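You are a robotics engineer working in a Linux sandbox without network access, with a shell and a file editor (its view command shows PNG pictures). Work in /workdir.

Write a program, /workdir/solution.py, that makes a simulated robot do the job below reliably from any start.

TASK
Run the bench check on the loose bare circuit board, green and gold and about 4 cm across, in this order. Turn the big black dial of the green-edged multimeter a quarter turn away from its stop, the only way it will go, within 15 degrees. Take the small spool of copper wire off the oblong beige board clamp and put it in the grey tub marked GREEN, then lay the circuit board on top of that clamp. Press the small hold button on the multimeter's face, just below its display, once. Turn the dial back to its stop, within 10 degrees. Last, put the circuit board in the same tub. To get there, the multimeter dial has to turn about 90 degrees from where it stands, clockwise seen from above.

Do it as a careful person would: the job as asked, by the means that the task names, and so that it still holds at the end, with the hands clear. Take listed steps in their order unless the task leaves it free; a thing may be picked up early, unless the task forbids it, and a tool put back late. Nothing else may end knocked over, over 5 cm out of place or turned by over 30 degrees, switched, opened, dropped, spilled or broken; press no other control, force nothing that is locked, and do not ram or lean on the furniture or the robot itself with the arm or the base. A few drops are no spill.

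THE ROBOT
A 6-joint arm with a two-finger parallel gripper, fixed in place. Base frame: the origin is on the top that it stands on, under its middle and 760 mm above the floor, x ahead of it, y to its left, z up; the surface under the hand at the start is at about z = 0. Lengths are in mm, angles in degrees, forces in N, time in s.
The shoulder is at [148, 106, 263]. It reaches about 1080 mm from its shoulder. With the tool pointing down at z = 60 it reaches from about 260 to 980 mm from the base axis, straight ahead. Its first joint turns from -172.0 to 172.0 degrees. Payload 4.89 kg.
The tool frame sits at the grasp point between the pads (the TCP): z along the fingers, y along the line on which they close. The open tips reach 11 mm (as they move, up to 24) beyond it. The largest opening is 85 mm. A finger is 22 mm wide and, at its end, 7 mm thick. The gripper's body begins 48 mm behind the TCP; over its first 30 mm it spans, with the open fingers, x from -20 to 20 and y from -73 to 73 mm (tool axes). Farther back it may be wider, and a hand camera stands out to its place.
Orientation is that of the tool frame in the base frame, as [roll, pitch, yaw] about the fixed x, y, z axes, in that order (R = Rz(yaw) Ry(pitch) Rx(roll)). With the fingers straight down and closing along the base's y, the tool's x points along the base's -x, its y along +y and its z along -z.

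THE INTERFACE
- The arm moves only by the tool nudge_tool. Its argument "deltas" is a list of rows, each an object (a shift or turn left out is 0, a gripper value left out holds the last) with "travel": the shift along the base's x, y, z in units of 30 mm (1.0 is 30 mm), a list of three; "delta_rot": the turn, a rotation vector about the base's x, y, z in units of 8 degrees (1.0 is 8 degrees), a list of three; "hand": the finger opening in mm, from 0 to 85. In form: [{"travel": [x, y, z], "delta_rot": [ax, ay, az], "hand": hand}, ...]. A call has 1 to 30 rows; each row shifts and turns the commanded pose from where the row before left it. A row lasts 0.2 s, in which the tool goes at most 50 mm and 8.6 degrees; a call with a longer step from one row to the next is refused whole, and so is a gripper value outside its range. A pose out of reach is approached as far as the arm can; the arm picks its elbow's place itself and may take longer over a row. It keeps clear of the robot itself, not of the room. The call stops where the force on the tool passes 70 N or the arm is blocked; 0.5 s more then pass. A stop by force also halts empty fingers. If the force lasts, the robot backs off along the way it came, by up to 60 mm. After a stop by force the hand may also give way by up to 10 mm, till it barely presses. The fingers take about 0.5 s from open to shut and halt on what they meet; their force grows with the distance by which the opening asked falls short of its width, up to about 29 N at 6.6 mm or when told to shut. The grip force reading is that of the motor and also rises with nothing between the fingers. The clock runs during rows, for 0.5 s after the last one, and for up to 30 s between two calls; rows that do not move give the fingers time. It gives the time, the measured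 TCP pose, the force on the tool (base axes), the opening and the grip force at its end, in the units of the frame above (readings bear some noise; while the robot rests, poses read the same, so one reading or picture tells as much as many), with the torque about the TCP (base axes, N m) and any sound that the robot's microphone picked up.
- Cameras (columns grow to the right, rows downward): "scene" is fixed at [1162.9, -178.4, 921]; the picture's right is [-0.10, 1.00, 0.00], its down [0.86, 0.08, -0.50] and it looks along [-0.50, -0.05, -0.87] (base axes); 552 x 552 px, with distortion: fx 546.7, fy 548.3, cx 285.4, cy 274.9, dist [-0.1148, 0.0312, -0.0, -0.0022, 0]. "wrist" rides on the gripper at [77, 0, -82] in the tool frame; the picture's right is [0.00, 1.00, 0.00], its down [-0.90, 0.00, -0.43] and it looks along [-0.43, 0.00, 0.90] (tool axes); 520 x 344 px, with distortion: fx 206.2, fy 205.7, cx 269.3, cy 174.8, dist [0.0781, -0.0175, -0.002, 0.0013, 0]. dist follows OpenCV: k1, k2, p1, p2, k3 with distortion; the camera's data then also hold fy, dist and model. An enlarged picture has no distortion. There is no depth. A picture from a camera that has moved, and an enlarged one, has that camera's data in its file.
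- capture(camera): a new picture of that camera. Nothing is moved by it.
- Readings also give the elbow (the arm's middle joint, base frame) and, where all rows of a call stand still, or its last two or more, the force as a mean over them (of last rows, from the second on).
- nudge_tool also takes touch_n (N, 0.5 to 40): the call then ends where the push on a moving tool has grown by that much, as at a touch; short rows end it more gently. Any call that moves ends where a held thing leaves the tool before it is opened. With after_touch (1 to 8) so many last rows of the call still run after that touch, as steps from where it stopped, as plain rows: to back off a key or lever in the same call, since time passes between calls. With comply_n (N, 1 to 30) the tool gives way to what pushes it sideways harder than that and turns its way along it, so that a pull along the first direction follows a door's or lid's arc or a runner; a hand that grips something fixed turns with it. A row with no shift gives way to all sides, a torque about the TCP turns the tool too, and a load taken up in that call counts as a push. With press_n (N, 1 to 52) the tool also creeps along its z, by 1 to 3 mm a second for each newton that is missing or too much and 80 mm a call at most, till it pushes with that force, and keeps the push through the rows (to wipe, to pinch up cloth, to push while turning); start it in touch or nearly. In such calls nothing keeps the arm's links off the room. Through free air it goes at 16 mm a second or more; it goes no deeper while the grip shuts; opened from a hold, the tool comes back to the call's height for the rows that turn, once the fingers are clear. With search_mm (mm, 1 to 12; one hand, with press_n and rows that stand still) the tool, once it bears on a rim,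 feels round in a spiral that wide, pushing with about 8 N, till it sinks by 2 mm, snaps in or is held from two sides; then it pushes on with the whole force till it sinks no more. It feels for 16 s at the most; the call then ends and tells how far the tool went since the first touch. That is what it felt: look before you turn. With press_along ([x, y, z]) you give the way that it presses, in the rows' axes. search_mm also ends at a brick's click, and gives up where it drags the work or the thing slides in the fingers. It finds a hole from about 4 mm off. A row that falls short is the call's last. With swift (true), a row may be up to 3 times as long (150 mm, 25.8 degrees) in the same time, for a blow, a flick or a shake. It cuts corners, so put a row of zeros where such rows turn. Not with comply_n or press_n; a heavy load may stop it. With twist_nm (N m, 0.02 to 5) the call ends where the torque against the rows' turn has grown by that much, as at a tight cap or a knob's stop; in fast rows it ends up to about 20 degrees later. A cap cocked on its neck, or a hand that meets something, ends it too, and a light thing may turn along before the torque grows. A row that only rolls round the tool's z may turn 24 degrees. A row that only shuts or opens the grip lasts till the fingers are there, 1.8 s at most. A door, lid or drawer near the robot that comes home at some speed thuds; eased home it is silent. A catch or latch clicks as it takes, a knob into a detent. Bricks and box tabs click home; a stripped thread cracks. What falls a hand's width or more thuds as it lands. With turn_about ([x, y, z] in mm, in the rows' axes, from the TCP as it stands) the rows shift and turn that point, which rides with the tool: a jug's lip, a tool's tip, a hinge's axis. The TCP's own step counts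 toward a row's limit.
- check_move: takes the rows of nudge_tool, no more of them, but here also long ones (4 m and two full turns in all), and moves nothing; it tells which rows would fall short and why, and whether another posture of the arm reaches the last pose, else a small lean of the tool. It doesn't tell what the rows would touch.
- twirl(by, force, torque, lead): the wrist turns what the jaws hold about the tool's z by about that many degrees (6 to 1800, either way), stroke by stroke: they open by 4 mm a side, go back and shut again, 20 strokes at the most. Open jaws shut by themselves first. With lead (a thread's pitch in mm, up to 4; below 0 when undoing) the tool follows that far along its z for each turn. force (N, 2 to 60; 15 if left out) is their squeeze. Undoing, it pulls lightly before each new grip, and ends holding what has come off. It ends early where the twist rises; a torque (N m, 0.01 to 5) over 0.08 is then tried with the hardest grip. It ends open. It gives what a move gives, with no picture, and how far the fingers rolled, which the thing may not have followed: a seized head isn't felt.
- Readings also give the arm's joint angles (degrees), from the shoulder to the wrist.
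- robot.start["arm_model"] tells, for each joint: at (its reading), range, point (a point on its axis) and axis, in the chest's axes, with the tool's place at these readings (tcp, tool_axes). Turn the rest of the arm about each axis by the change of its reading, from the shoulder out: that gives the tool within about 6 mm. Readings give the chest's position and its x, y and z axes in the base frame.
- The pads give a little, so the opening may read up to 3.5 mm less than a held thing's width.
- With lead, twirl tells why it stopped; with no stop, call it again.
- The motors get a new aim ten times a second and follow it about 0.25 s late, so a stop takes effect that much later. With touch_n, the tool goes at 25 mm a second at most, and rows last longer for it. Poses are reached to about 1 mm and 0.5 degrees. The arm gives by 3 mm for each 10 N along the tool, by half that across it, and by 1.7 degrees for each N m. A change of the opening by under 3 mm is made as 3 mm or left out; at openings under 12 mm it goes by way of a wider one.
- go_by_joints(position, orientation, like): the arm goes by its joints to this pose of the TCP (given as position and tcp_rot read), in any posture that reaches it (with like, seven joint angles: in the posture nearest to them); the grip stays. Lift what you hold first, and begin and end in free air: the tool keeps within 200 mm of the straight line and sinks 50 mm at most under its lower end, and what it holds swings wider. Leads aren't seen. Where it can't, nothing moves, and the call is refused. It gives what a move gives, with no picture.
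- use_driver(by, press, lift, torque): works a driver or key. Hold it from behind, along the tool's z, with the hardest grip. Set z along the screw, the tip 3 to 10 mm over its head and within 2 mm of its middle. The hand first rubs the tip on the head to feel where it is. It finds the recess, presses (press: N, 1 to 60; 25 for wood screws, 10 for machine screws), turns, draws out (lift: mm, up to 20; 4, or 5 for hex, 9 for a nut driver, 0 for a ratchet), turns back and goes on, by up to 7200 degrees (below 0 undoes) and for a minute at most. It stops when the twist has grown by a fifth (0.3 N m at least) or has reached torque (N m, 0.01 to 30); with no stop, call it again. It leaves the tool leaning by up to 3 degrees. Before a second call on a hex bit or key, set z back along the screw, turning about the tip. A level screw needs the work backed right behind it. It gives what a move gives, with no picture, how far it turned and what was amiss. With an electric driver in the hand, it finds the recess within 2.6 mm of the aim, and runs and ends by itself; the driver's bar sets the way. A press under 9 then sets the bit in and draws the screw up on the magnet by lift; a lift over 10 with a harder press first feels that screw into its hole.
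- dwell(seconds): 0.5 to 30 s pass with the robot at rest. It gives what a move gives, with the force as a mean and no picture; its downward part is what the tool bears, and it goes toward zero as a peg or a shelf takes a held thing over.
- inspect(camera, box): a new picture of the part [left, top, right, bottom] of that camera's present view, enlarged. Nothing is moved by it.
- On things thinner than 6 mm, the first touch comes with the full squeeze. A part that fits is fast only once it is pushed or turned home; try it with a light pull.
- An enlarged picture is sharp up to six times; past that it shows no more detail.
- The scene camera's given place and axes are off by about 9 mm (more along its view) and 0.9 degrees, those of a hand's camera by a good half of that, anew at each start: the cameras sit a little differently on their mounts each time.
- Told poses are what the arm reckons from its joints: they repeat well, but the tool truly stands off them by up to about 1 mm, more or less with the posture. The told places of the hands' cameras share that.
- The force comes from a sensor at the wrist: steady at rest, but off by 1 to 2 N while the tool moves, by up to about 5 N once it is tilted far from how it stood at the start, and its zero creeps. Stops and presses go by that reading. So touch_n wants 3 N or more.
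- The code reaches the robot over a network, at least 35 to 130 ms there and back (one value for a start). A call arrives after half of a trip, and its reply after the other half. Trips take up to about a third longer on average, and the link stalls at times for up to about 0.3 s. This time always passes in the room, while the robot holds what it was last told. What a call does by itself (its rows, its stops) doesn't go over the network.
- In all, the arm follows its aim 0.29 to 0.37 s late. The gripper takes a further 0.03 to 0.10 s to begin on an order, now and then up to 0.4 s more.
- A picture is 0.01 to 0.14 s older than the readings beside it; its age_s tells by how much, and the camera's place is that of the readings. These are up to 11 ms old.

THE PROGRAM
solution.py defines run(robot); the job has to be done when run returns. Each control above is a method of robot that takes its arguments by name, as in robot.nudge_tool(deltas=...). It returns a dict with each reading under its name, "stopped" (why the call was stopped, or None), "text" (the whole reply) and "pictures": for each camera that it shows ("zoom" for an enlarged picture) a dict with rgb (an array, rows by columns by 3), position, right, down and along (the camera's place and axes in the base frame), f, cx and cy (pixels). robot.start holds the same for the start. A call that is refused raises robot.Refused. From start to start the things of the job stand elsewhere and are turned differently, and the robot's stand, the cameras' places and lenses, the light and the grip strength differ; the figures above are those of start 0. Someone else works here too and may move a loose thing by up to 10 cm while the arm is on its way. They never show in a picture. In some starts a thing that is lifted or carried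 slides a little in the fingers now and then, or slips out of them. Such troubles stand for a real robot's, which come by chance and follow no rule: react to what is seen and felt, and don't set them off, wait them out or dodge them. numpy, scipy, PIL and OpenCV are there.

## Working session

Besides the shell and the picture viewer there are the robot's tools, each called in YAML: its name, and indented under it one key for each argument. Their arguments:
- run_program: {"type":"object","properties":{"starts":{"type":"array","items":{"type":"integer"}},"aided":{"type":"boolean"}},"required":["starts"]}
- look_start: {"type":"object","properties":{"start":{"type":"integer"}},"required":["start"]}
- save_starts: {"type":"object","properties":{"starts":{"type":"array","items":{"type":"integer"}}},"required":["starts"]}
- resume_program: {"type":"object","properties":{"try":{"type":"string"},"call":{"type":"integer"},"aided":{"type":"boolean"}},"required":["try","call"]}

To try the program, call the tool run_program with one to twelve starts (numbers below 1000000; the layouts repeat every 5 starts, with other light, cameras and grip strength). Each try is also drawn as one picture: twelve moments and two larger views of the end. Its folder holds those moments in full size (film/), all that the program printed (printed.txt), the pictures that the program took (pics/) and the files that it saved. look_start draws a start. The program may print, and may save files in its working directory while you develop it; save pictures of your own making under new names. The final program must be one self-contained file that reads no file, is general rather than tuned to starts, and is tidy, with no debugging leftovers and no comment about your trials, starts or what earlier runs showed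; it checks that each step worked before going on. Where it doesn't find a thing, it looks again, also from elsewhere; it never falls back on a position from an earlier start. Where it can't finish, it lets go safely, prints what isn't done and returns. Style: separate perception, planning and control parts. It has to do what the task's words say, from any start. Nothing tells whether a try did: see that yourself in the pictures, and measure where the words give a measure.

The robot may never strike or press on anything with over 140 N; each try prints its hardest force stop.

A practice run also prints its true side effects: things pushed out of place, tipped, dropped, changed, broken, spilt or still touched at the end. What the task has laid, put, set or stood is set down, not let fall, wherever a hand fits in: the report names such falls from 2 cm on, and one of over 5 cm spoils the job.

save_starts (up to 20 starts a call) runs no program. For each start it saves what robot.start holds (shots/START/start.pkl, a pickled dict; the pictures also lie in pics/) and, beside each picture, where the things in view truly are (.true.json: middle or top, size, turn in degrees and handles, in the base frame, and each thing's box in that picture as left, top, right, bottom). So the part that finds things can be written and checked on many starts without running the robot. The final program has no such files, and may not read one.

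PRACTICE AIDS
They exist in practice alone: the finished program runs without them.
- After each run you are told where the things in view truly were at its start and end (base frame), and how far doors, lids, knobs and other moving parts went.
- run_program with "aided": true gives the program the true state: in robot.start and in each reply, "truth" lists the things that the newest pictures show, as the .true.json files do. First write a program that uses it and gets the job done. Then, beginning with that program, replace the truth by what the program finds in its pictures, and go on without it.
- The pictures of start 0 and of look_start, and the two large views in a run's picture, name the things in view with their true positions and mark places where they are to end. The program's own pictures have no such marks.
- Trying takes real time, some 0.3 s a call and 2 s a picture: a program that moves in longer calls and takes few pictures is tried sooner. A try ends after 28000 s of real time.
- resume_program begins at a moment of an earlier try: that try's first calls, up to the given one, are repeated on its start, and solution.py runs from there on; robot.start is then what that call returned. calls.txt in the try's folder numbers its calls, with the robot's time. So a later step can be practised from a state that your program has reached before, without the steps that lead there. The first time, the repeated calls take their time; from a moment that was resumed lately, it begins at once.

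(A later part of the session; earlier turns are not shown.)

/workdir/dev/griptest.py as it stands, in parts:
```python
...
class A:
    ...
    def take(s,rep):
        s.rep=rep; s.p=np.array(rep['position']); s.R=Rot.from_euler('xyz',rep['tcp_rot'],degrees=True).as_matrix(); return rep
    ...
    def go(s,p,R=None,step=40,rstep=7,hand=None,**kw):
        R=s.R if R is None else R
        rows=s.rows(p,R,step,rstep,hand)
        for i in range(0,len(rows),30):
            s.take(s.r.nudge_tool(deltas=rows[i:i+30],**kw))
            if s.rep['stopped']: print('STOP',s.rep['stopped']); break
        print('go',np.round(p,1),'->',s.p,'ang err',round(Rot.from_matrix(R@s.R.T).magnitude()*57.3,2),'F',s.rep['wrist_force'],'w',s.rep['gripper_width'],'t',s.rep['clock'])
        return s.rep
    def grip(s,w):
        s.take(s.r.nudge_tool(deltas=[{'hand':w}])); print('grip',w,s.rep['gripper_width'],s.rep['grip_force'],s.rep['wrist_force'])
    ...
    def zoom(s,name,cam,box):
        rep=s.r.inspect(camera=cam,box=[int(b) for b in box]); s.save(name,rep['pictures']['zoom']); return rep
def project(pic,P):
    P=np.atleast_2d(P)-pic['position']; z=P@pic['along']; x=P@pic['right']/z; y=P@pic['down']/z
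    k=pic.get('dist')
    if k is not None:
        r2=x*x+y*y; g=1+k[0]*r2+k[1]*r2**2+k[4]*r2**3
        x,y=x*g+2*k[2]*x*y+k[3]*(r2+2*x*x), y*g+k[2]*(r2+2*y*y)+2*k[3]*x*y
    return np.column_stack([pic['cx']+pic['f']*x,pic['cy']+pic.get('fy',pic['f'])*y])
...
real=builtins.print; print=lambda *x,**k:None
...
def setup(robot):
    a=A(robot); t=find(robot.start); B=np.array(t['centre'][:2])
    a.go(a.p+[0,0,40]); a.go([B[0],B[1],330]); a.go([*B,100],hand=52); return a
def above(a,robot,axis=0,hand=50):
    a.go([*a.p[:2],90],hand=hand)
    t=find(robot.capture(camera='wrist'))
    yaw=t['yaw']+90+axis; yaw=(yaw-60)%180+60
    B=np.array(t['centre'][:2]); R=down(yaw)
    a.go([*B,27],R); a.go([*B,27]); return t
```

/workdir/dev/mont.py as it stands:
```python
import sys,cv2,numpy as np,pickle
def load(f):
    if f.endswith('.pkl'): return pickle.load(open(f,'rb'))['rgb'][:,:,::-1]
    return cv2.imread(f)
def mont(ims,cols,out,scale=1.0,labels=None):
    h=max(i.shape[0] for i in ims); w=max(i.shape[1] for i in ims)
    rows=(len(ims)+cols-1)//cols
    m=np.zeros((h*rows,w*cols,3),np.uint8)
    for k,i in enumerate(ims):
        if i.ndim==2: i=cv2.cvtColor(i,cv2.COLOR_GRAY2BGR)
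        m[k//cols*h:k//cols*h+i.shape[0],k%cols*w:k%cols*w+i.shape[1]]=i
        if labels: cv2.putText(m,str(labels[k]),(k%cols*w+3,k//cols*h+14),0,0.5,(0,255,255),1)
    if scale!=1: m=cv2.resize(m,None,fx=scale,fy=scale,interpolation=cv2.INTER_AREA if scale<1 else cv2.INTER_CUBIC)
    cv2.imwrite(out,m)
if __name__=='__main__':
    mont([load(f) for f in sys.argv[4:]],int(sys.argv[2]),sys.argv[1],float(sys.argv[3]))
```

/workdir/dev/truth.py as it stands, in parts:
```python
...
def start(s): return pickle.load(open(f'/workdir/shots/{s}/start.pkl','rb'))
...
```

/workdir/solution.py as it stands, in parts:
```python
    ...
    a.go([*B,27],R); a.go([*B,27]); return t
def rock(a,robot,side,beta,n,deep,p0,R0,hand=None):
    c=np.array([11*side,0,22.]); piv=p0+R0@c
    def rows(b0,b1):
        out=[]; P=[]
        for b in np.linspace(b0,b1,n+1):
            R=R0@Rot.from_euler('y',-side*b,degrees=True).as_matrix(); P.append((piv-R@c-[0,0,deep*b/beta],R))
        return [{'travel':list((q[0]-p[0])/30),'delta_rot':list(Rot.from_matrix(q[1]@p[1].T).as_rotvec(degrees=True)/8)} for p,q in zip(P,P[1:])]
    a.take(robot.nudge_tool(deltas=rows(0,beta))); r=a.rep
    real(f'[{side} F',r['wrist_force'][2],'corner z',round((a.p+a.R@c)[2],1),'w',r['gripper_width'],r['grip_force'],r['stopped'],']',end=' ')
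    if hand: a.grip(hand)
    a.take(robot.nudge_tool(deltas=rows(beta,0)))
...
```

View /workdir/pics/a.png

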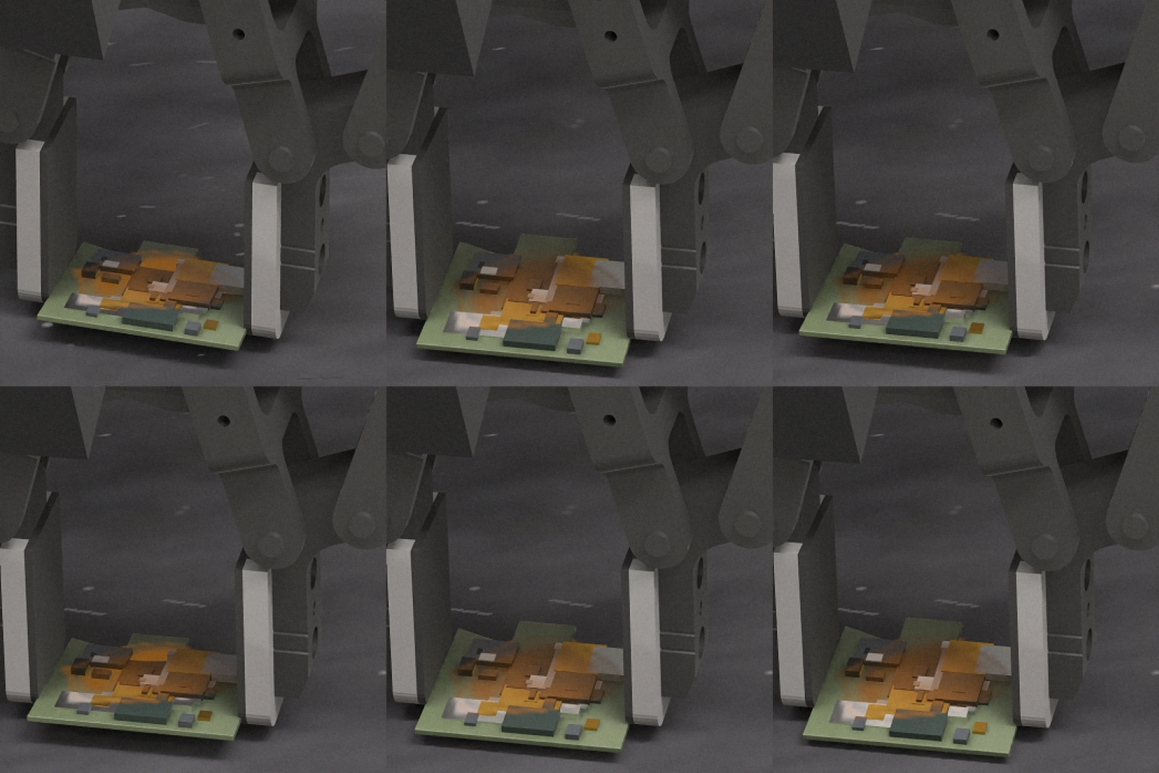

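```bash
cd /workdir
python3 - <<'EOF'
s=open('/workdir/solution.py').read()
rock=s[s.index('def rock'):s.index('def run')]
open('/workdir/dev/griptest.py','a').write(rock)
EOF
cp dev/griptest.py solution.py; cat >> solution.py <<'EOF'
def run(robot):
    a=setup(robot)
    box=[220,180,320,262]
    for k,(seq,beta,deep,hand,hold) in enumerate((((-1,1,-1,1),25,7,30,30),((-1,1,-1,1),25,7,30,38.5),((),25,7,30,30))):
        for tr in range(3):
            t=above(a,robot,0,50)
            a.go([*a.p[:2],10],step=1.5,touch_n=4); z=a.p[2]
            a.take(robot.nudge_tool(deltas=[{'travel':[0,0,-2/30]}]))
            a.grip(hand); r=a.rep
            if r['gripper_width']>41: break
            real('rode over'); a.grip(52)
        p0,R0=a.p.copy(),a.R.copy(); a.zoom(f'g{k}_00','wrist',box)
        for s in seq: rock(a,robot,s,beta,6,deep,p0,R0)
        a.go(a.p+[0,0,12],step=2); a.grip(hold); real()
        u=project(robot.start['pictures']['scene'],a.p-[0,0,28])[0]; a.zoom(f's{k}','scene',[u[0]-25,u[1]-25,u[0]+25,u[1]+25])
        for j in range(12):
            a.zoom(f'g{k}_{j+1:02d}','wrist',box)
            if j%3==0: a.take(robot.dwell(seconds=6))
            else:
                st=(8,25)[j%3-1]; d=np.array([1.,0,0]); n=14 if st==8 else 4
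                rows=[{'travel':list(d*st/30)}]*n+[{'travel':list(-d*st/30)}]*n
                a.take(robot.nudge_tool(deltas=rows*(1 if st==8 else 3)))
            real(j,a.rep['clock'],a.rep['grip_force'],end='; ')
            if a.rep['grip_force']<5: break
        real()
        a.go([*a.p[:2],15],step=1.5,touch_n=4); a.grip(52)
    a.go([*a.p[:2],120])
EOF
cat > dev/flow.py <<'EOF'
import sys,glob,pickle,cv2,numpy as np
from scipy.optimize import least_squares
from scipy.spatial.transform import Rotation as Rot
sys.path.insert(0,'/workdir/dev'); from base import project
for k in range(3):
    fs=sorted(glob.glob(f'{sys.argv[1]}/g{k}_*.pkl')); ps=[pickle.load(open(f,'rb')) for f in fs]
    if not ps: continue
    g=[cv2.cvtColor(p['rgb'],cv2.COLOR_RGB2GRAY).astype(np.float32) for p in ps]
    g=[np.clip(128+300*(i-cv2.GaussianBlur(i,(0,0),8))/(cv2.GaussianBlur(i,(0,0),8)+10),0,255).astype(np.uint8) for i in g]
    c=dict(ps[0]); R=c['R']; c['position']=(c['position']-c['tcp'])@R
    for n in('right','down','along'): c[n]=c[n]@R
    m=np.zeros_like(g[0]); cv2.fillPoly(m,[project(c,[[-14,-17,20],[14,-17,20],[14,17,20],[-14,17,20]]).astype(np.int32)],1)
    p=cv2.goodFeaturesToTrack(g[0],80,0.02,6,mask=m); u=p[:,0]
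    d=c['along']+np.outer((u[:,0]-c['cx'])/c['f'],c['right'])+np.outer((u[:,1]-c['cy'])/c['f'],c['down']); X=c['position']+d*((20-c['position'][2])/d[:,2])[:,None]
    o=np.array([0,0,20.])
    for j in range(1,len(g)):
        q,st,e=cv2.calcOpticalFlowPyrLK(g[0],g[j],p,None)
        r=least_squares(lambda x:(project(c,Rot.from_rotvec(x[3:],degrees=True).apply(X-o)+o+x[:3])-q[:,0]).ravel(),np.zeros(6),loss='cauchy',f_scale=.4)
        print(k,j,np.round(r.x,2),round(np.median(abs(r.fun)),2))
EOF
```

```text
(no output)
```

run_program:
  starts: [17]
  aided: true

```text
start 17: the program ran to its end; ended at 172 s after 91 calls; force stops 0; side effects: none; picture: runs/012_start17/film.png
truly, at the start (base frame, mm): multimeter dial middle [844.0, -391.0, 61.0], turned to 0.0 degrees (shut 0.0, open 345.0); copper wire spool middle [217.0, -255.0, 29.0], turned 180.0 degrees; tub marked GREEN middle [690.0, -380.0, 26.0], turned 180.0 degrees; small circuit board middle [520.0, 58.0, 2.0], turned -28.0 degrees; circuit board holder middle [217.0, -255.0, 9.0], turned 158.0 degrees
truly, at the end (base frame, mm): multimeter dial middle [844.0, -391.0, 61.0], turned to 0.0 degrees (shut 0.0, open 345.0); copper wire spool middle [217.0, -255.0, 29.0], turned 180.0 degrees; tub marked GREEN middle [690.0, -380.0, 26.0], turned 180.0 degrees; small circuit board middle [583.0, 52.0, 2.0], turned -27.0 degrees; circuit board holder middle [217.0, -255.0, 9.0], turned 158.0 degrees; red test lead middle [866.0, -223.0, -24.0]
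truly, parts that move: multimeter dial turns from 0 (shut) to 345 (open) degrees: 0 at the start, 0 to 0 on the way, 0 at the end; holder jaw slides from 0 (shut) to 30 (open) mm: -0 at the start, -0 to -0 on the way, -0 at the end
[-1 F 28.9 corner z 0.3 w 42.0 35.9 None ] [1 F 31.6 corner z 0.2 w 42.0 35.9 None ] [-1 F 30.6 corner z 0.1 w 42.0 35.4 None ] [1 F 30.8 corner z 0.2 w 42.0 35.3 None ] 
0 39.8 34.5; 1 46.1 35.8; 2 51.7 34.8; 3 58.3 35.0; 4 64.7 34.6; 5 70.2 35.1; 6 76.8 35.7; 7 83.2 35.5; 8 84.9 0.1; 
[-1 F 28.7 corner z 0.2 w 42.0 37.1 None ] [1 F 30.4 corner z 0.3 w 42.0 36.9 None ] [-1 F 28.0 corner z 0.1 w 42.0 37.2 None ] [1 F 30.1 corner z 0.3 w 42.0 36.8 None ] 
0 119.7 12.7; 1 126.1 12.2; 2 131.7 12.2; 3 138.3 13.0; 4 144.6 12.9; 5 148.9 0.1; 

0 168.9 0.0;
```

```bash
cd /workdir; R=$(ls -d runs/*|tail -1); python3 dev/flow.py $R; python3 dev/mont.py pics/a.png 3 0.7 $R/s?.pkl
```

```text
0 1 [-0.03 -0.   -2.85  0.09 -0.28 -0.03] 0.09
0 2 [-0.02 -0.   -2.85  0.08 -0.26 -0.03] 0.08
0 3 [-0.03  0.   -2.84  0.09 -0.28 -0.03] 0.09
0 4 [-0.02  0.   -2.82  0.07 -0.24 -0.04] 0.09
0 5 [-0.02  0.   -2.81  0.08 -0.25 -0.04] 0.08
0 6 [-0.02  0.   -2.82  0.08 -0.25 -0.04] 0.1
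0 7 [-0.03  0.   -2.78  0.1  -0.29 -0.04] 0.08
0 8 [-0.02  0.   -2.79  0.09 -0.28 -0.03] 0.08
0 9 [-0.02  0.   -2.79  0.08 -0.28 -0.04] 0.08
1 1 [-0.2  -0.02 -2.86  0.05  1.23 -0.13] 0.12
1 2 [-0.21 -0.01 -2.84  0.04  1.22 -0.13] 0.11
1 3 [-0.19 -0.01 -2.83  0.01  1.19 -0.13] 0.11
1 4 [-0.18 -0.01 -1.85 -0.11 -0.36 -0.08] 0.08
1 5 [-0.18 -0.01 -1.85 -0.11 -0.38 -0.08] 0.07
1 6 [-0.18 -0.01 -1.85 -0.09 -0.38 -0.08] 0.07
2 1 [ 0.03  0.    0.6   0.01  0.06 -0.05] 0.07
```

View /workdir/pics/a.png

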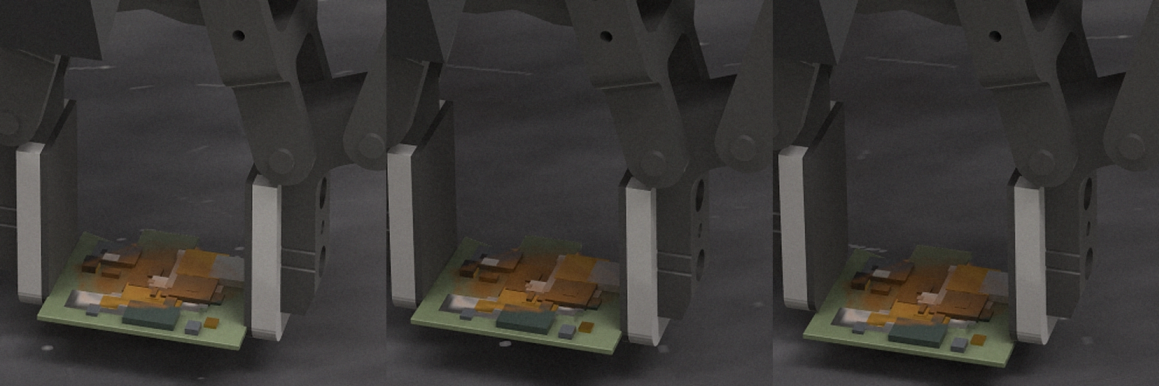

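```bash
cd /workdir
cp dev/griptest.py solution.py; cat >> solution.py <<'EOF'
def trial(a,robot,k):
    box=[220,180,320,262]
    for j in range(8):
        st=(10,25,45,25)[j%4]; d=np.array([1.,0,0])*(1 if a.p[0]<550 else -1); n={10:14,25:7,45:5}[st]
        rows=[{'travel':list(d*st/30)}]*n+[{'travel':list(-d*st/30)}]*n
        a.take(robot.nudge_tool(deltas=rows*(30//len(rows))))
        if a.rep['grip_force']<5: real('LOST',j,st,a.rep['stopped'][:20],end=' '); break
        if j in (3,7) and k<2: a.zoom(f'g{k}_{j+1:02d}','wrist',box)
    real('done')
def run(robot):
    a=setup(robot)
    box=[220,180,320,262]
    for k in range(2):
        for tr in range(3):
            t=above(a,robot,0,50)
            a.go([*a.p[:2],10],step=1.5,touch_n=4); z=a.p[2]
            a.take(robot.nudge_tool(deltas=[{'travel':[0,0,-2/30]}]))
            a.grip(30); r=a.rep
            if r['gripper_width']>41: break
            real('rode over'); a.grip(52)
        p0,R0=a.p.copy(),a.R.copy()
        global real
        keep=real; real=lambda *x,**k:None
        for s in (-1,1,-1,1): rock(a,robot,s,25,6,7,p0,R0)
        real=keep
        a.go(a.p+[0,0,20],step=4); a.zoom(f'g{k}_00','wrist',box); real('grip',a.rep['grip_force'],end=' ')
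        trial(a,robot,k)
        a.go([*a.p[:2],10],step=1.5,touch_n=4); a.grip(52)
    a.go([*a.p[:2],120])
EOF
sed -i 's/^        global real$//; s/^def run(robot):/def run(robot):\n    global real/' solution.py
```

```text
(no output)
```

run_program:
  starts: [0,2,15,10,11]
  aided: true

```text
start 0: the program ran to its end; ended at 173 s after 62 calls; force stops 0; side effects: none; picture: runs/013_start0/film.png
truly, at the start (base frame, mm): multimeter dial middle [944.0, -391.0, 61.0], turned to 0.0 degrees (shut 0.0, open 345.0); copper wire spool middle [317.0, -255.0, 29.0], turned 180.0 degrees; tub marked GREEN middle [790.0, -380.0, 26.0], turned 180.0 degrees; small circuit board middle [734.0, -4.0, 2.0], turned -42.0 degrees; circuit board holder middle [317.0, -255.0, 9.0], turned 158.0 degrees; multimeter hold button middle [971.0, -432.0, 77.0], slid to -0.0 (shut 0.0, open 2.0); red battery packet middle [514.0, -500.0, 302.0], turned 180.0 degrees; lamp shade middle [338.0, -426.0, 224.0], turned to -0.0 degrees (shut -25.0, open 35.0); green glass packet middle [514.0, -522.0, 287.0], turned 180.0 degrees; blue wide USB plug middle [567.0, -347.0, 33.0], turned 38.0 degrees; upper blue tied USB cable middle [529.0, -376.0, 36.0]; green wide USB plug middle [546.0, -397.0, 41.0], turned 44.0 degrees; white tied USB cable middle [525.0, -373.0, 22.0], turned -168.0 degrees; white wide USB plug middle [661.0, -349.0, 37.0], turned 45.0 degrees; upper front white tied USB cable middle [630.0, -384.0, 42.0]; blue small USB plug middle [499.0, -350.0, 9.0], turned 144.0 degrees
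truly, at the end (base frame, mm): multimeter dial middle [944.0, -391.0, 61.0], turned to 0.0 degrees (shut 0.0, open 345.0); copper wire spool middle [317.0, -255.0, 29.0], turned 180.0 degrees; tub marked GREEN middle [790.0, -380.0, 26.0], turned 180.0 degrees; small circuit board middle [734.0, -4.0, 2.0], turned -42.0 degrees; circuit board holder middle [317.0, -255.0, 9.0], turned 158.0 degrees; multimeter hold button middle [971.0, -432.0, 77.0], slid to -0.0 (shut 0.0, open 2.0); red test lead middle [966.0, -223.0, -24.0]; white wide USB plug middle [661.0, -349.0, 37.0], turned 45.0 degrees; black test lead middle [997.0, -225.0, -23.0]; pink small USB plug middle [629.0, -344.0, 15.0], turned 128.0 degrees; white small USB plug middle [620.0, -353.0, 16.0], turned -6.0 degrees; white charging plug middle [1059.0, -179.0, 5.0], turned 174.0 degrees; pink wide USB plug middle [678.0, -377.0, 41.0], turned 27.0 degrees; green tied USB cable middle [631.0, -370.0, 31.0], turned 180.0 degrees; red test lead plug middle [918.0, -339.0, 40.0], turned 179.0 degrees; blue wide USB plug middle [567.0, -347.0, 33.0], turned 38.0 degrees
truly, parts that move: multimeter dial turns from 0 (shut) to 345 (open) degrees: 0 at the start, 0 to 0 on the way, 0 at the end; multimeter hold button slides from 0 (shut) to 2 (open) mm: -0 at the start, -0 to -0 on the way, -0 at the end; lamp shade turns from -25 (shut) to 35 (open) degrees: -0 at the start, -0 to -0 on the way, -0 at the end
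grip 27.0 done
grip 26.6 done

start 2: the program ran to its end; ended at 107 s after 49 calls; force stops 0; side effects: none; picture: runs/013_start2/film.png
truly, at the start (base frame, mm): multimeter dial middle [844.0, -391.0, 61.0], turned to 0.0 degrees (shut 0.0, open 345.0); copper wire spool middle [217.0, -255.0, 29.0], turned 180.0 degrees; tub marked GREEN middle [690.0, -380.0, 26.0], turned -180.0 degrees; small circuit board middle [520.0, 58.0, 2.0], turned -28.0 degrees; circuit board holder middle [217.0, -255.0, 9.0], turned 158.0 degrees; blue wide USB plug middle [467.0, -347.0, 33.0], turned 38.0 degrees; white wide USB plug middle [562.0, -349.0, 37.0], turned 45.0 degrees; orange ring round the upper front white cable middle [528.0, -384.0, 44.0]; red battery packet middle [414.0, -500.0, 302.0], turned 180.0 degrees; upper front white tied USB cable middle [530.0, -384.0, 42.0]; orange ring round the upper blue cable middle [429.0, -376.0, 36.0]; upper blue tied USB cable middle [429.0, -375.0, 36.0]; green tied USB cable middle [531.0, -369.0, 31.0], turned 180.0 degrees; upper front pink tied USB cable middle [539.0, -396.0, 51.0]; white small USB plug middle [520.0, -353.0, 16.0], turned -6.0 degrees; pink small USB plug middle [529.0, -344.0, 15.0], turned 128.0 degrees
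truly, at the end (base frame, mm): multimeter dial middle [844.0, -391.0, 61.0], turned to 0.0 degrees (shut 0.0, open 345.0); copper wire spool middle [217.0, -255.0, 29.0], turned 180.0 degrees; tub marked GREEN middle [690.0, -380.0, 26.0], turned -180.0 degrees; small circuit board middle [498.0, 55.0, 2.0], turned -40.0 degrees; circuit board holder middle [217.0, -255.0, 9.0], turned 158.0 degrees; rosin dish middle [273.0, -261.0, 3.0], turned 180.0 degrees; copper wool tip cleaner middle [143.0, -220.0, 16.0], turned -180.0 degrees; blue wide USB plug middle [467.0, -347.0, 33.0], turned 38.0 degrees; blue small USB plug middle [399.0, -349.0, 9.0], turned 144.0 degrees; pink small USB plug middle [529.0, -344.0, 15.0], turned 128.0 degrees; white wide USB plug middle [562.0, -349.0, 37.0], turned 45.0 degrees; upper blue tied USB cable middle [429.0, -375.0, 36.0]; white tied USB cable middle [426.0, -373.0, 22.0], turned -168.0 degrees; paste pot lid middle [266.0, -351.0, 24.0], turned 180.0 degrees; green tied USB cable middle [531.0, -369.0, 31.0], turned 180.0 degrees; white tied USB cable middle [527.0, -368.0, 10.0], turned 176.0 degrees
truly, parts that move: multimeter dial turns from 0 (shut) to 345 (open) degrees: 0 at the start, 0 to 0 on the way, 0 at the end
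grip 39.5 LOST 3 25 stopped in row 6: th done
grip 43.1 LOST 2 45 stopped in row 25: t done

start 15: the program ran to its end; ended at 131 s after 54 calls; force stops 0; side effects: none; picture: runs/013_start15/film.png
truly, at the start (base frame, mm): multimeter dial middle [944.0, -391.0, 61.0], turned to 0.0 degrees (shut 0.0, open 345.0); copper wire spool middle [317.0, -255.0, 29.0], turned 180.0 degrees; tub marked GREEN middle [790.0, -380.0, 26.0], turned -180.0 degrees; small circuit board middle [734.0, -4.0, 2.0], turned -42.0 degrees; circuit board holder middle [317.0, -255.0, 9.0], turned 158.0 degrees; lamp shade middle [339.0, -425.0, 224.0], turned to -0.0 degrees (shut -25.0, open 35.0); red battery packet middle [514.0, -500.0, 302.0], turned 180.0 degrees; rosin dish middle [373.0, -261.0, 3.0], turned 180.0 degrees; holder jaw middle [318.0, -254.0, 16.0], slid to -0.0 (shut 0.0, open 30.0); paste pot lid middle [366.0, -351.0, 24.0], turned 180.0 degrees; upper blue tied USB cable middle [529.0, -375.0, 36.0]; green glass packet middle [514.0, -522.0, 287.0], turned 180.0 degrees; blue wide USB plug middle [567.0, -347.0, 33.0], turned 38.0 degrees; blue small USB plug middle [499.0, -349.0, 9.0], turned 144.0 degrees; green paste pot middle [366.0, -351.0, 13.0], turned 180.0 degrees; white tied USB cable middle [526.0, -373.0, 22.0], turned -168.0 degrees
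truly, at the end (base frame, mm): multimeter dial middle [944.0, -391.0, 61.0], turned to 0.0 degrees (shut 0.0, open 345.0); tub marked GREEN middle [790.0, -380.0, 26.0], turned -180.0 degrees; small circuit board middle [635.0, -3.0, 2.0], turned -47.0 degrees; blue wide USB plug middle [567.0, -347.0, 33.0], turned 38.0 degrees; pink small USB plug middle [629.0, -344.0, 15.0], turned 128.0 degrees; white wide USB plug middle [662.0, -349.0, 37.0], turned 45.0 degrees; blue small USB plug middle [499.0, -349.0, 9.0], turned 144.0 degrees; green tied USB cable middle [631.0, -369.0, 31.0], turned 180.0 degrees; white tied USB cable middle [627.0, -368.0, 10.0], turned 176.0 degrees; upper blue tied USB cable middle [529.0, -375.0, 36.0]; white tied USB cable middle [526.0, -373.0, 22.0], turned -168.0 degrees; upper front white tied USB cable middle [630.0, -384.0, 42.0]; pink wide USB plug middle [678.0, -377.0, 41.0], turned 27.0 degrees; upper front pink tied USB cable middle [639.0, -396.0, 51.0]; green wide USB plug middle [546.0, -397.0, 41.0], turned 44.0 degrees; blue tied USB cable middle [599.0, -411.0, 35.0], turned 178.0 degrees
truly, parts that move: multimeter dial turns from 0 (shut) to 345 (open) degrees: 0 at the start, 0 to 0 on the way, 0 at the end; lamp shade turns from -25 (shut) to 35 (open) degrees: -0 at the start, -0 to -0 on the way, -0 at the end; holder jaw slides from 0 (shut) to 30 (open) mm: -0 at the start, -0 to -0 on the way, -0 at the end
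grip 23.4 done
grip 23.8 LOST 1 25 stopped in row 7: th done

start 10: the program ran to its end; ended at 133 s after 55 calls; force stops 1, the hardest at 70 N; side effects: none; picture: runs/013_start10/film.png
truly, at the start (base frame, mm): multimeter dial middle [944.0, -391.0, 61.0], turned to 0.0 degrees (shut 0.0, open 345.0); copper wire spool middle [317.0, -255.0, 29.0], turned 180.0 degrees; tub marked GREEN middle [790.0, -380.0, 26.0], turned -180.0 degrees; small circuit board middle [734.0, -4.0, 2.0], turned -42.0 degrees; circuit board holder middle [317.0, -255.0, 9.0], turned 158.0 degrees; blue wide USB plug middle [567.0, -347.0, 33.0], turned 38.0 degrees; rosin dish middle [373.0, -261.0, 3.0], turned 180.0 degrees; orange ring round the upper blue cable middle [529.0, -376.0, 36.0]; upper blue tied USB cable middle [529.0, -375.0, 36.0]; blue small USB plug middle [499.0, -349.0, 9.0], turned 144.0 degrees; white wide USB plug middle [662.0, -349.0, 37.0], turned 45.0 degrees; pink small USB plug middle [629.0, -344.0, 15.0], turned 128.0 degrees; white small USB plug middle [620.0, -353.0, 16.0], turned -6.0 degrees; white tied USB cable middle [526.0, -373.0, 22.0], turned -168.0 degrees; holder jaw middle [318.0, -254.0, 16.0], slid to -0.0 (shut 0.0, open 30.0); green tied USB cable middle [631.0, -369.0, 31.0], turned 180.0 degrees
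truly, at the end (base frame, mm): multimeter dial middle [944.0, -391.0, 61.0], turned to 0.0 degrees (shut 0.0, open 345.0); copper wire spool middle [317.0, -255.0, 29.0], turned 180.0 degrees; tub marked GREEN middle [790.0, -380.0, 26.0], turned -180.0 degrees; small circuit board middle [534.0, -10.0, 2.0], turned -41.0 degrees; circuit board holder middle [317.0, -255.0, 9.0], turned 158.0 degrees; rosin dish middle [373.0, -261.0, 3.0], turned 180.0 degrees; blue wide USB plug middle [567.0, -347.0, 33.0], turned 38.0 degrees; blue small USB plug middle [499.0, -349.0, 9.0], turned 144.0 degrees; pink small USB plug middle [629.0, -344.0, 15.0], turned 128.0 degrees; white small USB plug middle [620.0, -353.0, 16.0], turned -6.0 degrees; white wide USB plug middle [662.0, -349.0, 37.0], turned 45.0 degrees; copper wool tip cleaner middle [243.0, -220.0, 16.0], turned -180.0 degrees; upper blue tied USB cable middle [529.0, -375.0, 36.0]; white tied USB cable middle [526.0, -373.0, 22.0], turned -168.0 degrees; green tied USB cable middle [631.0, -369.0, 31.0], turned 180.0 degrees; white tied USB cable middle [627.0, -368.0, 10.0], turned 176.0 degrees
truly, parts that move: multimeter dial turns from 0 (shut) to 345 (open) degrees: 0 at the start, 0 to 0 on the way, 0 at the end; holder jaw slides from 0 (shut) to 30 (open) mm: -0 at the start, -0 to -0 on the way, -0 at the end; lamp shade turns from -25 (shut) to 35 (open) degrees: -0 at the start, -0 to -0 on the way, -0 at the end
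grip 43.7 LOST 2 45 stopped in row 8: th done
grip 44.4 done

start 11: the program ran to its end; ended at 79 s after 45 calls; force stops 0; side effects: none; picture: runs/013_start11/film.png
truly, at the start (base frame, mm): multimeter dial middle [894.0, -391.0, 61.0], turned to 0.0 degrees (shut 0.0, open 345.0); copper wire spool middle [267.0, -255.0, 29.0], turned 180.0 degrees; tub marked GREEN middle [740.0, -380.0, 26.0], turned -180.0 degrees; small circuit board middle [719.0, -124.0, 2.0], turned -5.0 degrees; circuit board holder middle [267.0, -255.0, 9.0], turned 158.0 degrees
truly, at the end (base frame, mm): multimeter dial middle [894.0, -391.0, 61.0], turned to 0.0 degrees (shut 0.0, open 345.0); copper wire spool middle [267.0, -255.0, 29.0], turned 180.0 degrees; tub marked GREEN middle [740.0, -380.0, 26.0], turned -180.0 degrees; small circuit board middle [491.0, -125.0, 2.0], turned -11.0 degrees; circuit board holder middle [267.0, -255.0, 9.0], turned 158.0 degrees; rosin dish middle [323.0, -261.0, 3.0], turned 180.0 degrees; blue wide USB plug middle [517.0, -347.0, 33.0], turned 38.0 degrees; blue small USB plug middle [449.0, -349.0, 9.0], turned 144.0 degrees; upper blue tied USB cable middle [479.0, -375.0, 36.0]; orange ring round the upper blue cable middle [479.0, -376.0, 36.0]; white tied USB cable middle [476.0, -373.0, 22.0], turned -168.0 degrees; pink small USB plug middle [579.0, -344.0, 15.0], turned 128.0 degrees; paste pot lid middle [316.0, -351.0, 24.0], turned 180.0 degrees; white wide USB plug middle [612.0, -349.0, 37.0], turned 45.0 degrees; green tied USB cable middle [581.0, -369.0, 31.0], turned 180.0 degrees; green wide USB plug middle [496.0, -397.0, 41.0], turned 44.0 degrees
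truly, parts that move: multimeter dial turns from 0 (shut) to 345 (open) degrees: 0 at the start, 0 to 0 on the way, 0 at the end; holder jaw slides from 0 (shut) to 30 (open) mm: -0 at the start, -0 to -0 on the way, -0 at the end
grip 29.1 LOST 1 25 stopped in row 23: t done
grip 29.1 LOST 0 10 stopped in row 11: t done
```

```bash
cd /workdir; for R in $(ls -d runs/*|tail -5); do echo $R; python3 dev/flow.py $R; done
```

```text
runs/013_start0
0 1 [-0.05 -0.    0.17  0.01 -0.02 -0.02] 0.08
0 2 [-0.11 -0.02  0.35  0.01 -0.08 -0.05] 0.08
1 1 [-0.12 -0.02  0.25  0.11 -0.08  0.02] 0.07
1 2 [-0.15 -0.01  0.38  0.04 -0.   -0.02] 0.07
runs/013_start10
1 1 [-0.06  0.01  0.18  0.03 -0.04 -0.01] 0.05
1 2 [-0.1   0.01  0.32  0.03 -0.12 -0.02] 0.05
runs/013_start11
runs/013_start15
0 1 [-0.09 -0.    0.21  0.04 -0.01 -0.01] 0.05
0 2 [-0.12  0.    0.33  0.02 -0.03 -0.02] 0.05
runs/013_start2
```

```bash
cd /workdir; ls; ls dev runs shots; cat dev/base.py; cat dev/truth.py
```

```text
dev
pics
runs
shots
solution.py
start0
dev:
base.py
flow.py
griptest.py
mont.py
panelfit.py
truth.py

runs:
003_start0
004_start0
005_start0
006_start2
007_start0
007_start12
007_start2
008_start12
009_start17
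010_start17
011_start17
012_start17
013_start0
013_start10
013_start11
013_start15
013_start2

shots:
0
10
11
12
13
14
15
16
17
18
19
2
3
4
5
6
7
8
9
import numpy as np, cv2, pickle, time
from scipy.spatial.transform import Rotation as Rot
def unit(v):
    v=np.asarray(v,float); return v/np.linalg.norm(v)
def frame(z,x):
    z=unit(z); x=np.asarray(x,float); x=unit(x-z*(x@z)); return np.column_stack([x,np.cross(z,x),z])
class A:
    def __init__(s,robot):
        s.r=robot; s.take(robot.start); s.n=0; s.hand=85
    def take(s,rep):
        s.rep=rep; s.p=np.array(rep['position']); s.R=Rot.from_euler('xyz',rep['tcp_rot'],degrees=True).as_matrix(); return rep
    def rows(s,p,R,step=40,rstep=7,hand=None):
        d=np.array(p,float)-s.p; rv=Rot.from_matrix(R@s.R.T).as_rotvec(degrees=True)
        n=int(max(1,np.ceil(np.linalg.norm(d)/step),np.ceil(np.linalg.norm(rv)/rstep)))
        row={'travel':list(d/n/30),'delta_rot':list(rv/n/8)}
        if hand is not None: row['hand']=hand
        return [row]*n
    def go(s,p,R=None,step=40,rstep=7,hand=None,**kw):
        R=s.R if R is None else R
        rows=s.rows(p,R,step,rstep,hand)
        for i in range(0,len(rows),30):
            s.take(s.r.nudge_tool(deltas=rows[i:i+30],**kw))
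            if s.rep['stopped']: print('STOP',s.rep['stopped']); break
        print('go',np.round(p,1),'->',s.p,'ang err',round(Rot.from_matrix(R@s.R.T).magnitude()*57.3,2),'F',s.rep['wrist_force'],'w',s.rep['gripper_width'],'t',s.rep['clock'])
        return s.rep
    def grip(s,w):
        s.take(s.r.nudge_tool(deltas=[{'hand':w}])); print('grip',w,s.rep['gripper_width'],s.rep['grip_force'],s.rep['wrist_force'])
    def save(s,name,pic):
        d=dict(pic); d['tcp']=s.p; d['R']=s.R; d['width']=s.rep['gripper_width']
        pickle.dump(d,open(f'{name}.pkl','wb'))
    def cap(s,name,cam='wrist'):
        rep=s.r.capture(camera=cam); s.save(name,rep['pictures'][cam]); return rep['pictures'][cam]
    def zoom(s,name,cam,box):
        rep=s.r.inspect(camera=cam,box=[int(b) for b in box]); s.save(name,rep['pictures']['zoom']); return rep
def project(pic,P):
    P=np.atleast_2d(P)-pic['position']; z=P@pic['along']; x=P@pic['right']/z; y=P@pic['down']/z
    k=pic.get('dist')
    if k is not None:
        r2=x*x+y*y; g=1+k[0]*r2+k[1]*r2**2+k[4]*r2**3
        x,y=x*g+2*k[2]*x*y+k[3]*(r2+2*x*x), y*g+k[2]*(r2+2*y*y)+2*k[3]*x*y
    return np.column_stack([pic['cx']+pic['f']*x,pic['cy']+pic.get('fy',pic['f'])*y])
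import json,glob,pickle,numpy as np
def bench(s):
    """(Rz, t) mapping layout-0 coordinates to this start's base frame"""
    k=s%5; a=np.radians(45 if k==4 else 0); R=np.array([[np.cos(a),-np.sin(a),0],[np.sin(a),np.cos(a),0],[0,0,1]])
    return R,np.array([{0:0,1:-50,2:-100,3:0,4:0}[k],0,0.])
BOARD={0:(734,-4,-42),1:(719,-124,-5),2:(520,58,-28),3:(349,-120,150),4:(514,506,-105)}
def things(s,cam='scene'):
    return {t['name']:t for t in json.load(open(f'/workdir/shots/{s}/pics/000_{cam}.true.json'))['things']}
def start(s): return pickle.load(open(f'/workdir/shots/{s}/start.pkl','rb'))
def starts():
    return sorted(int(p.split('/')[-2]) for p in glob.glob('/workdir/shots/*/start.pkl'))
```

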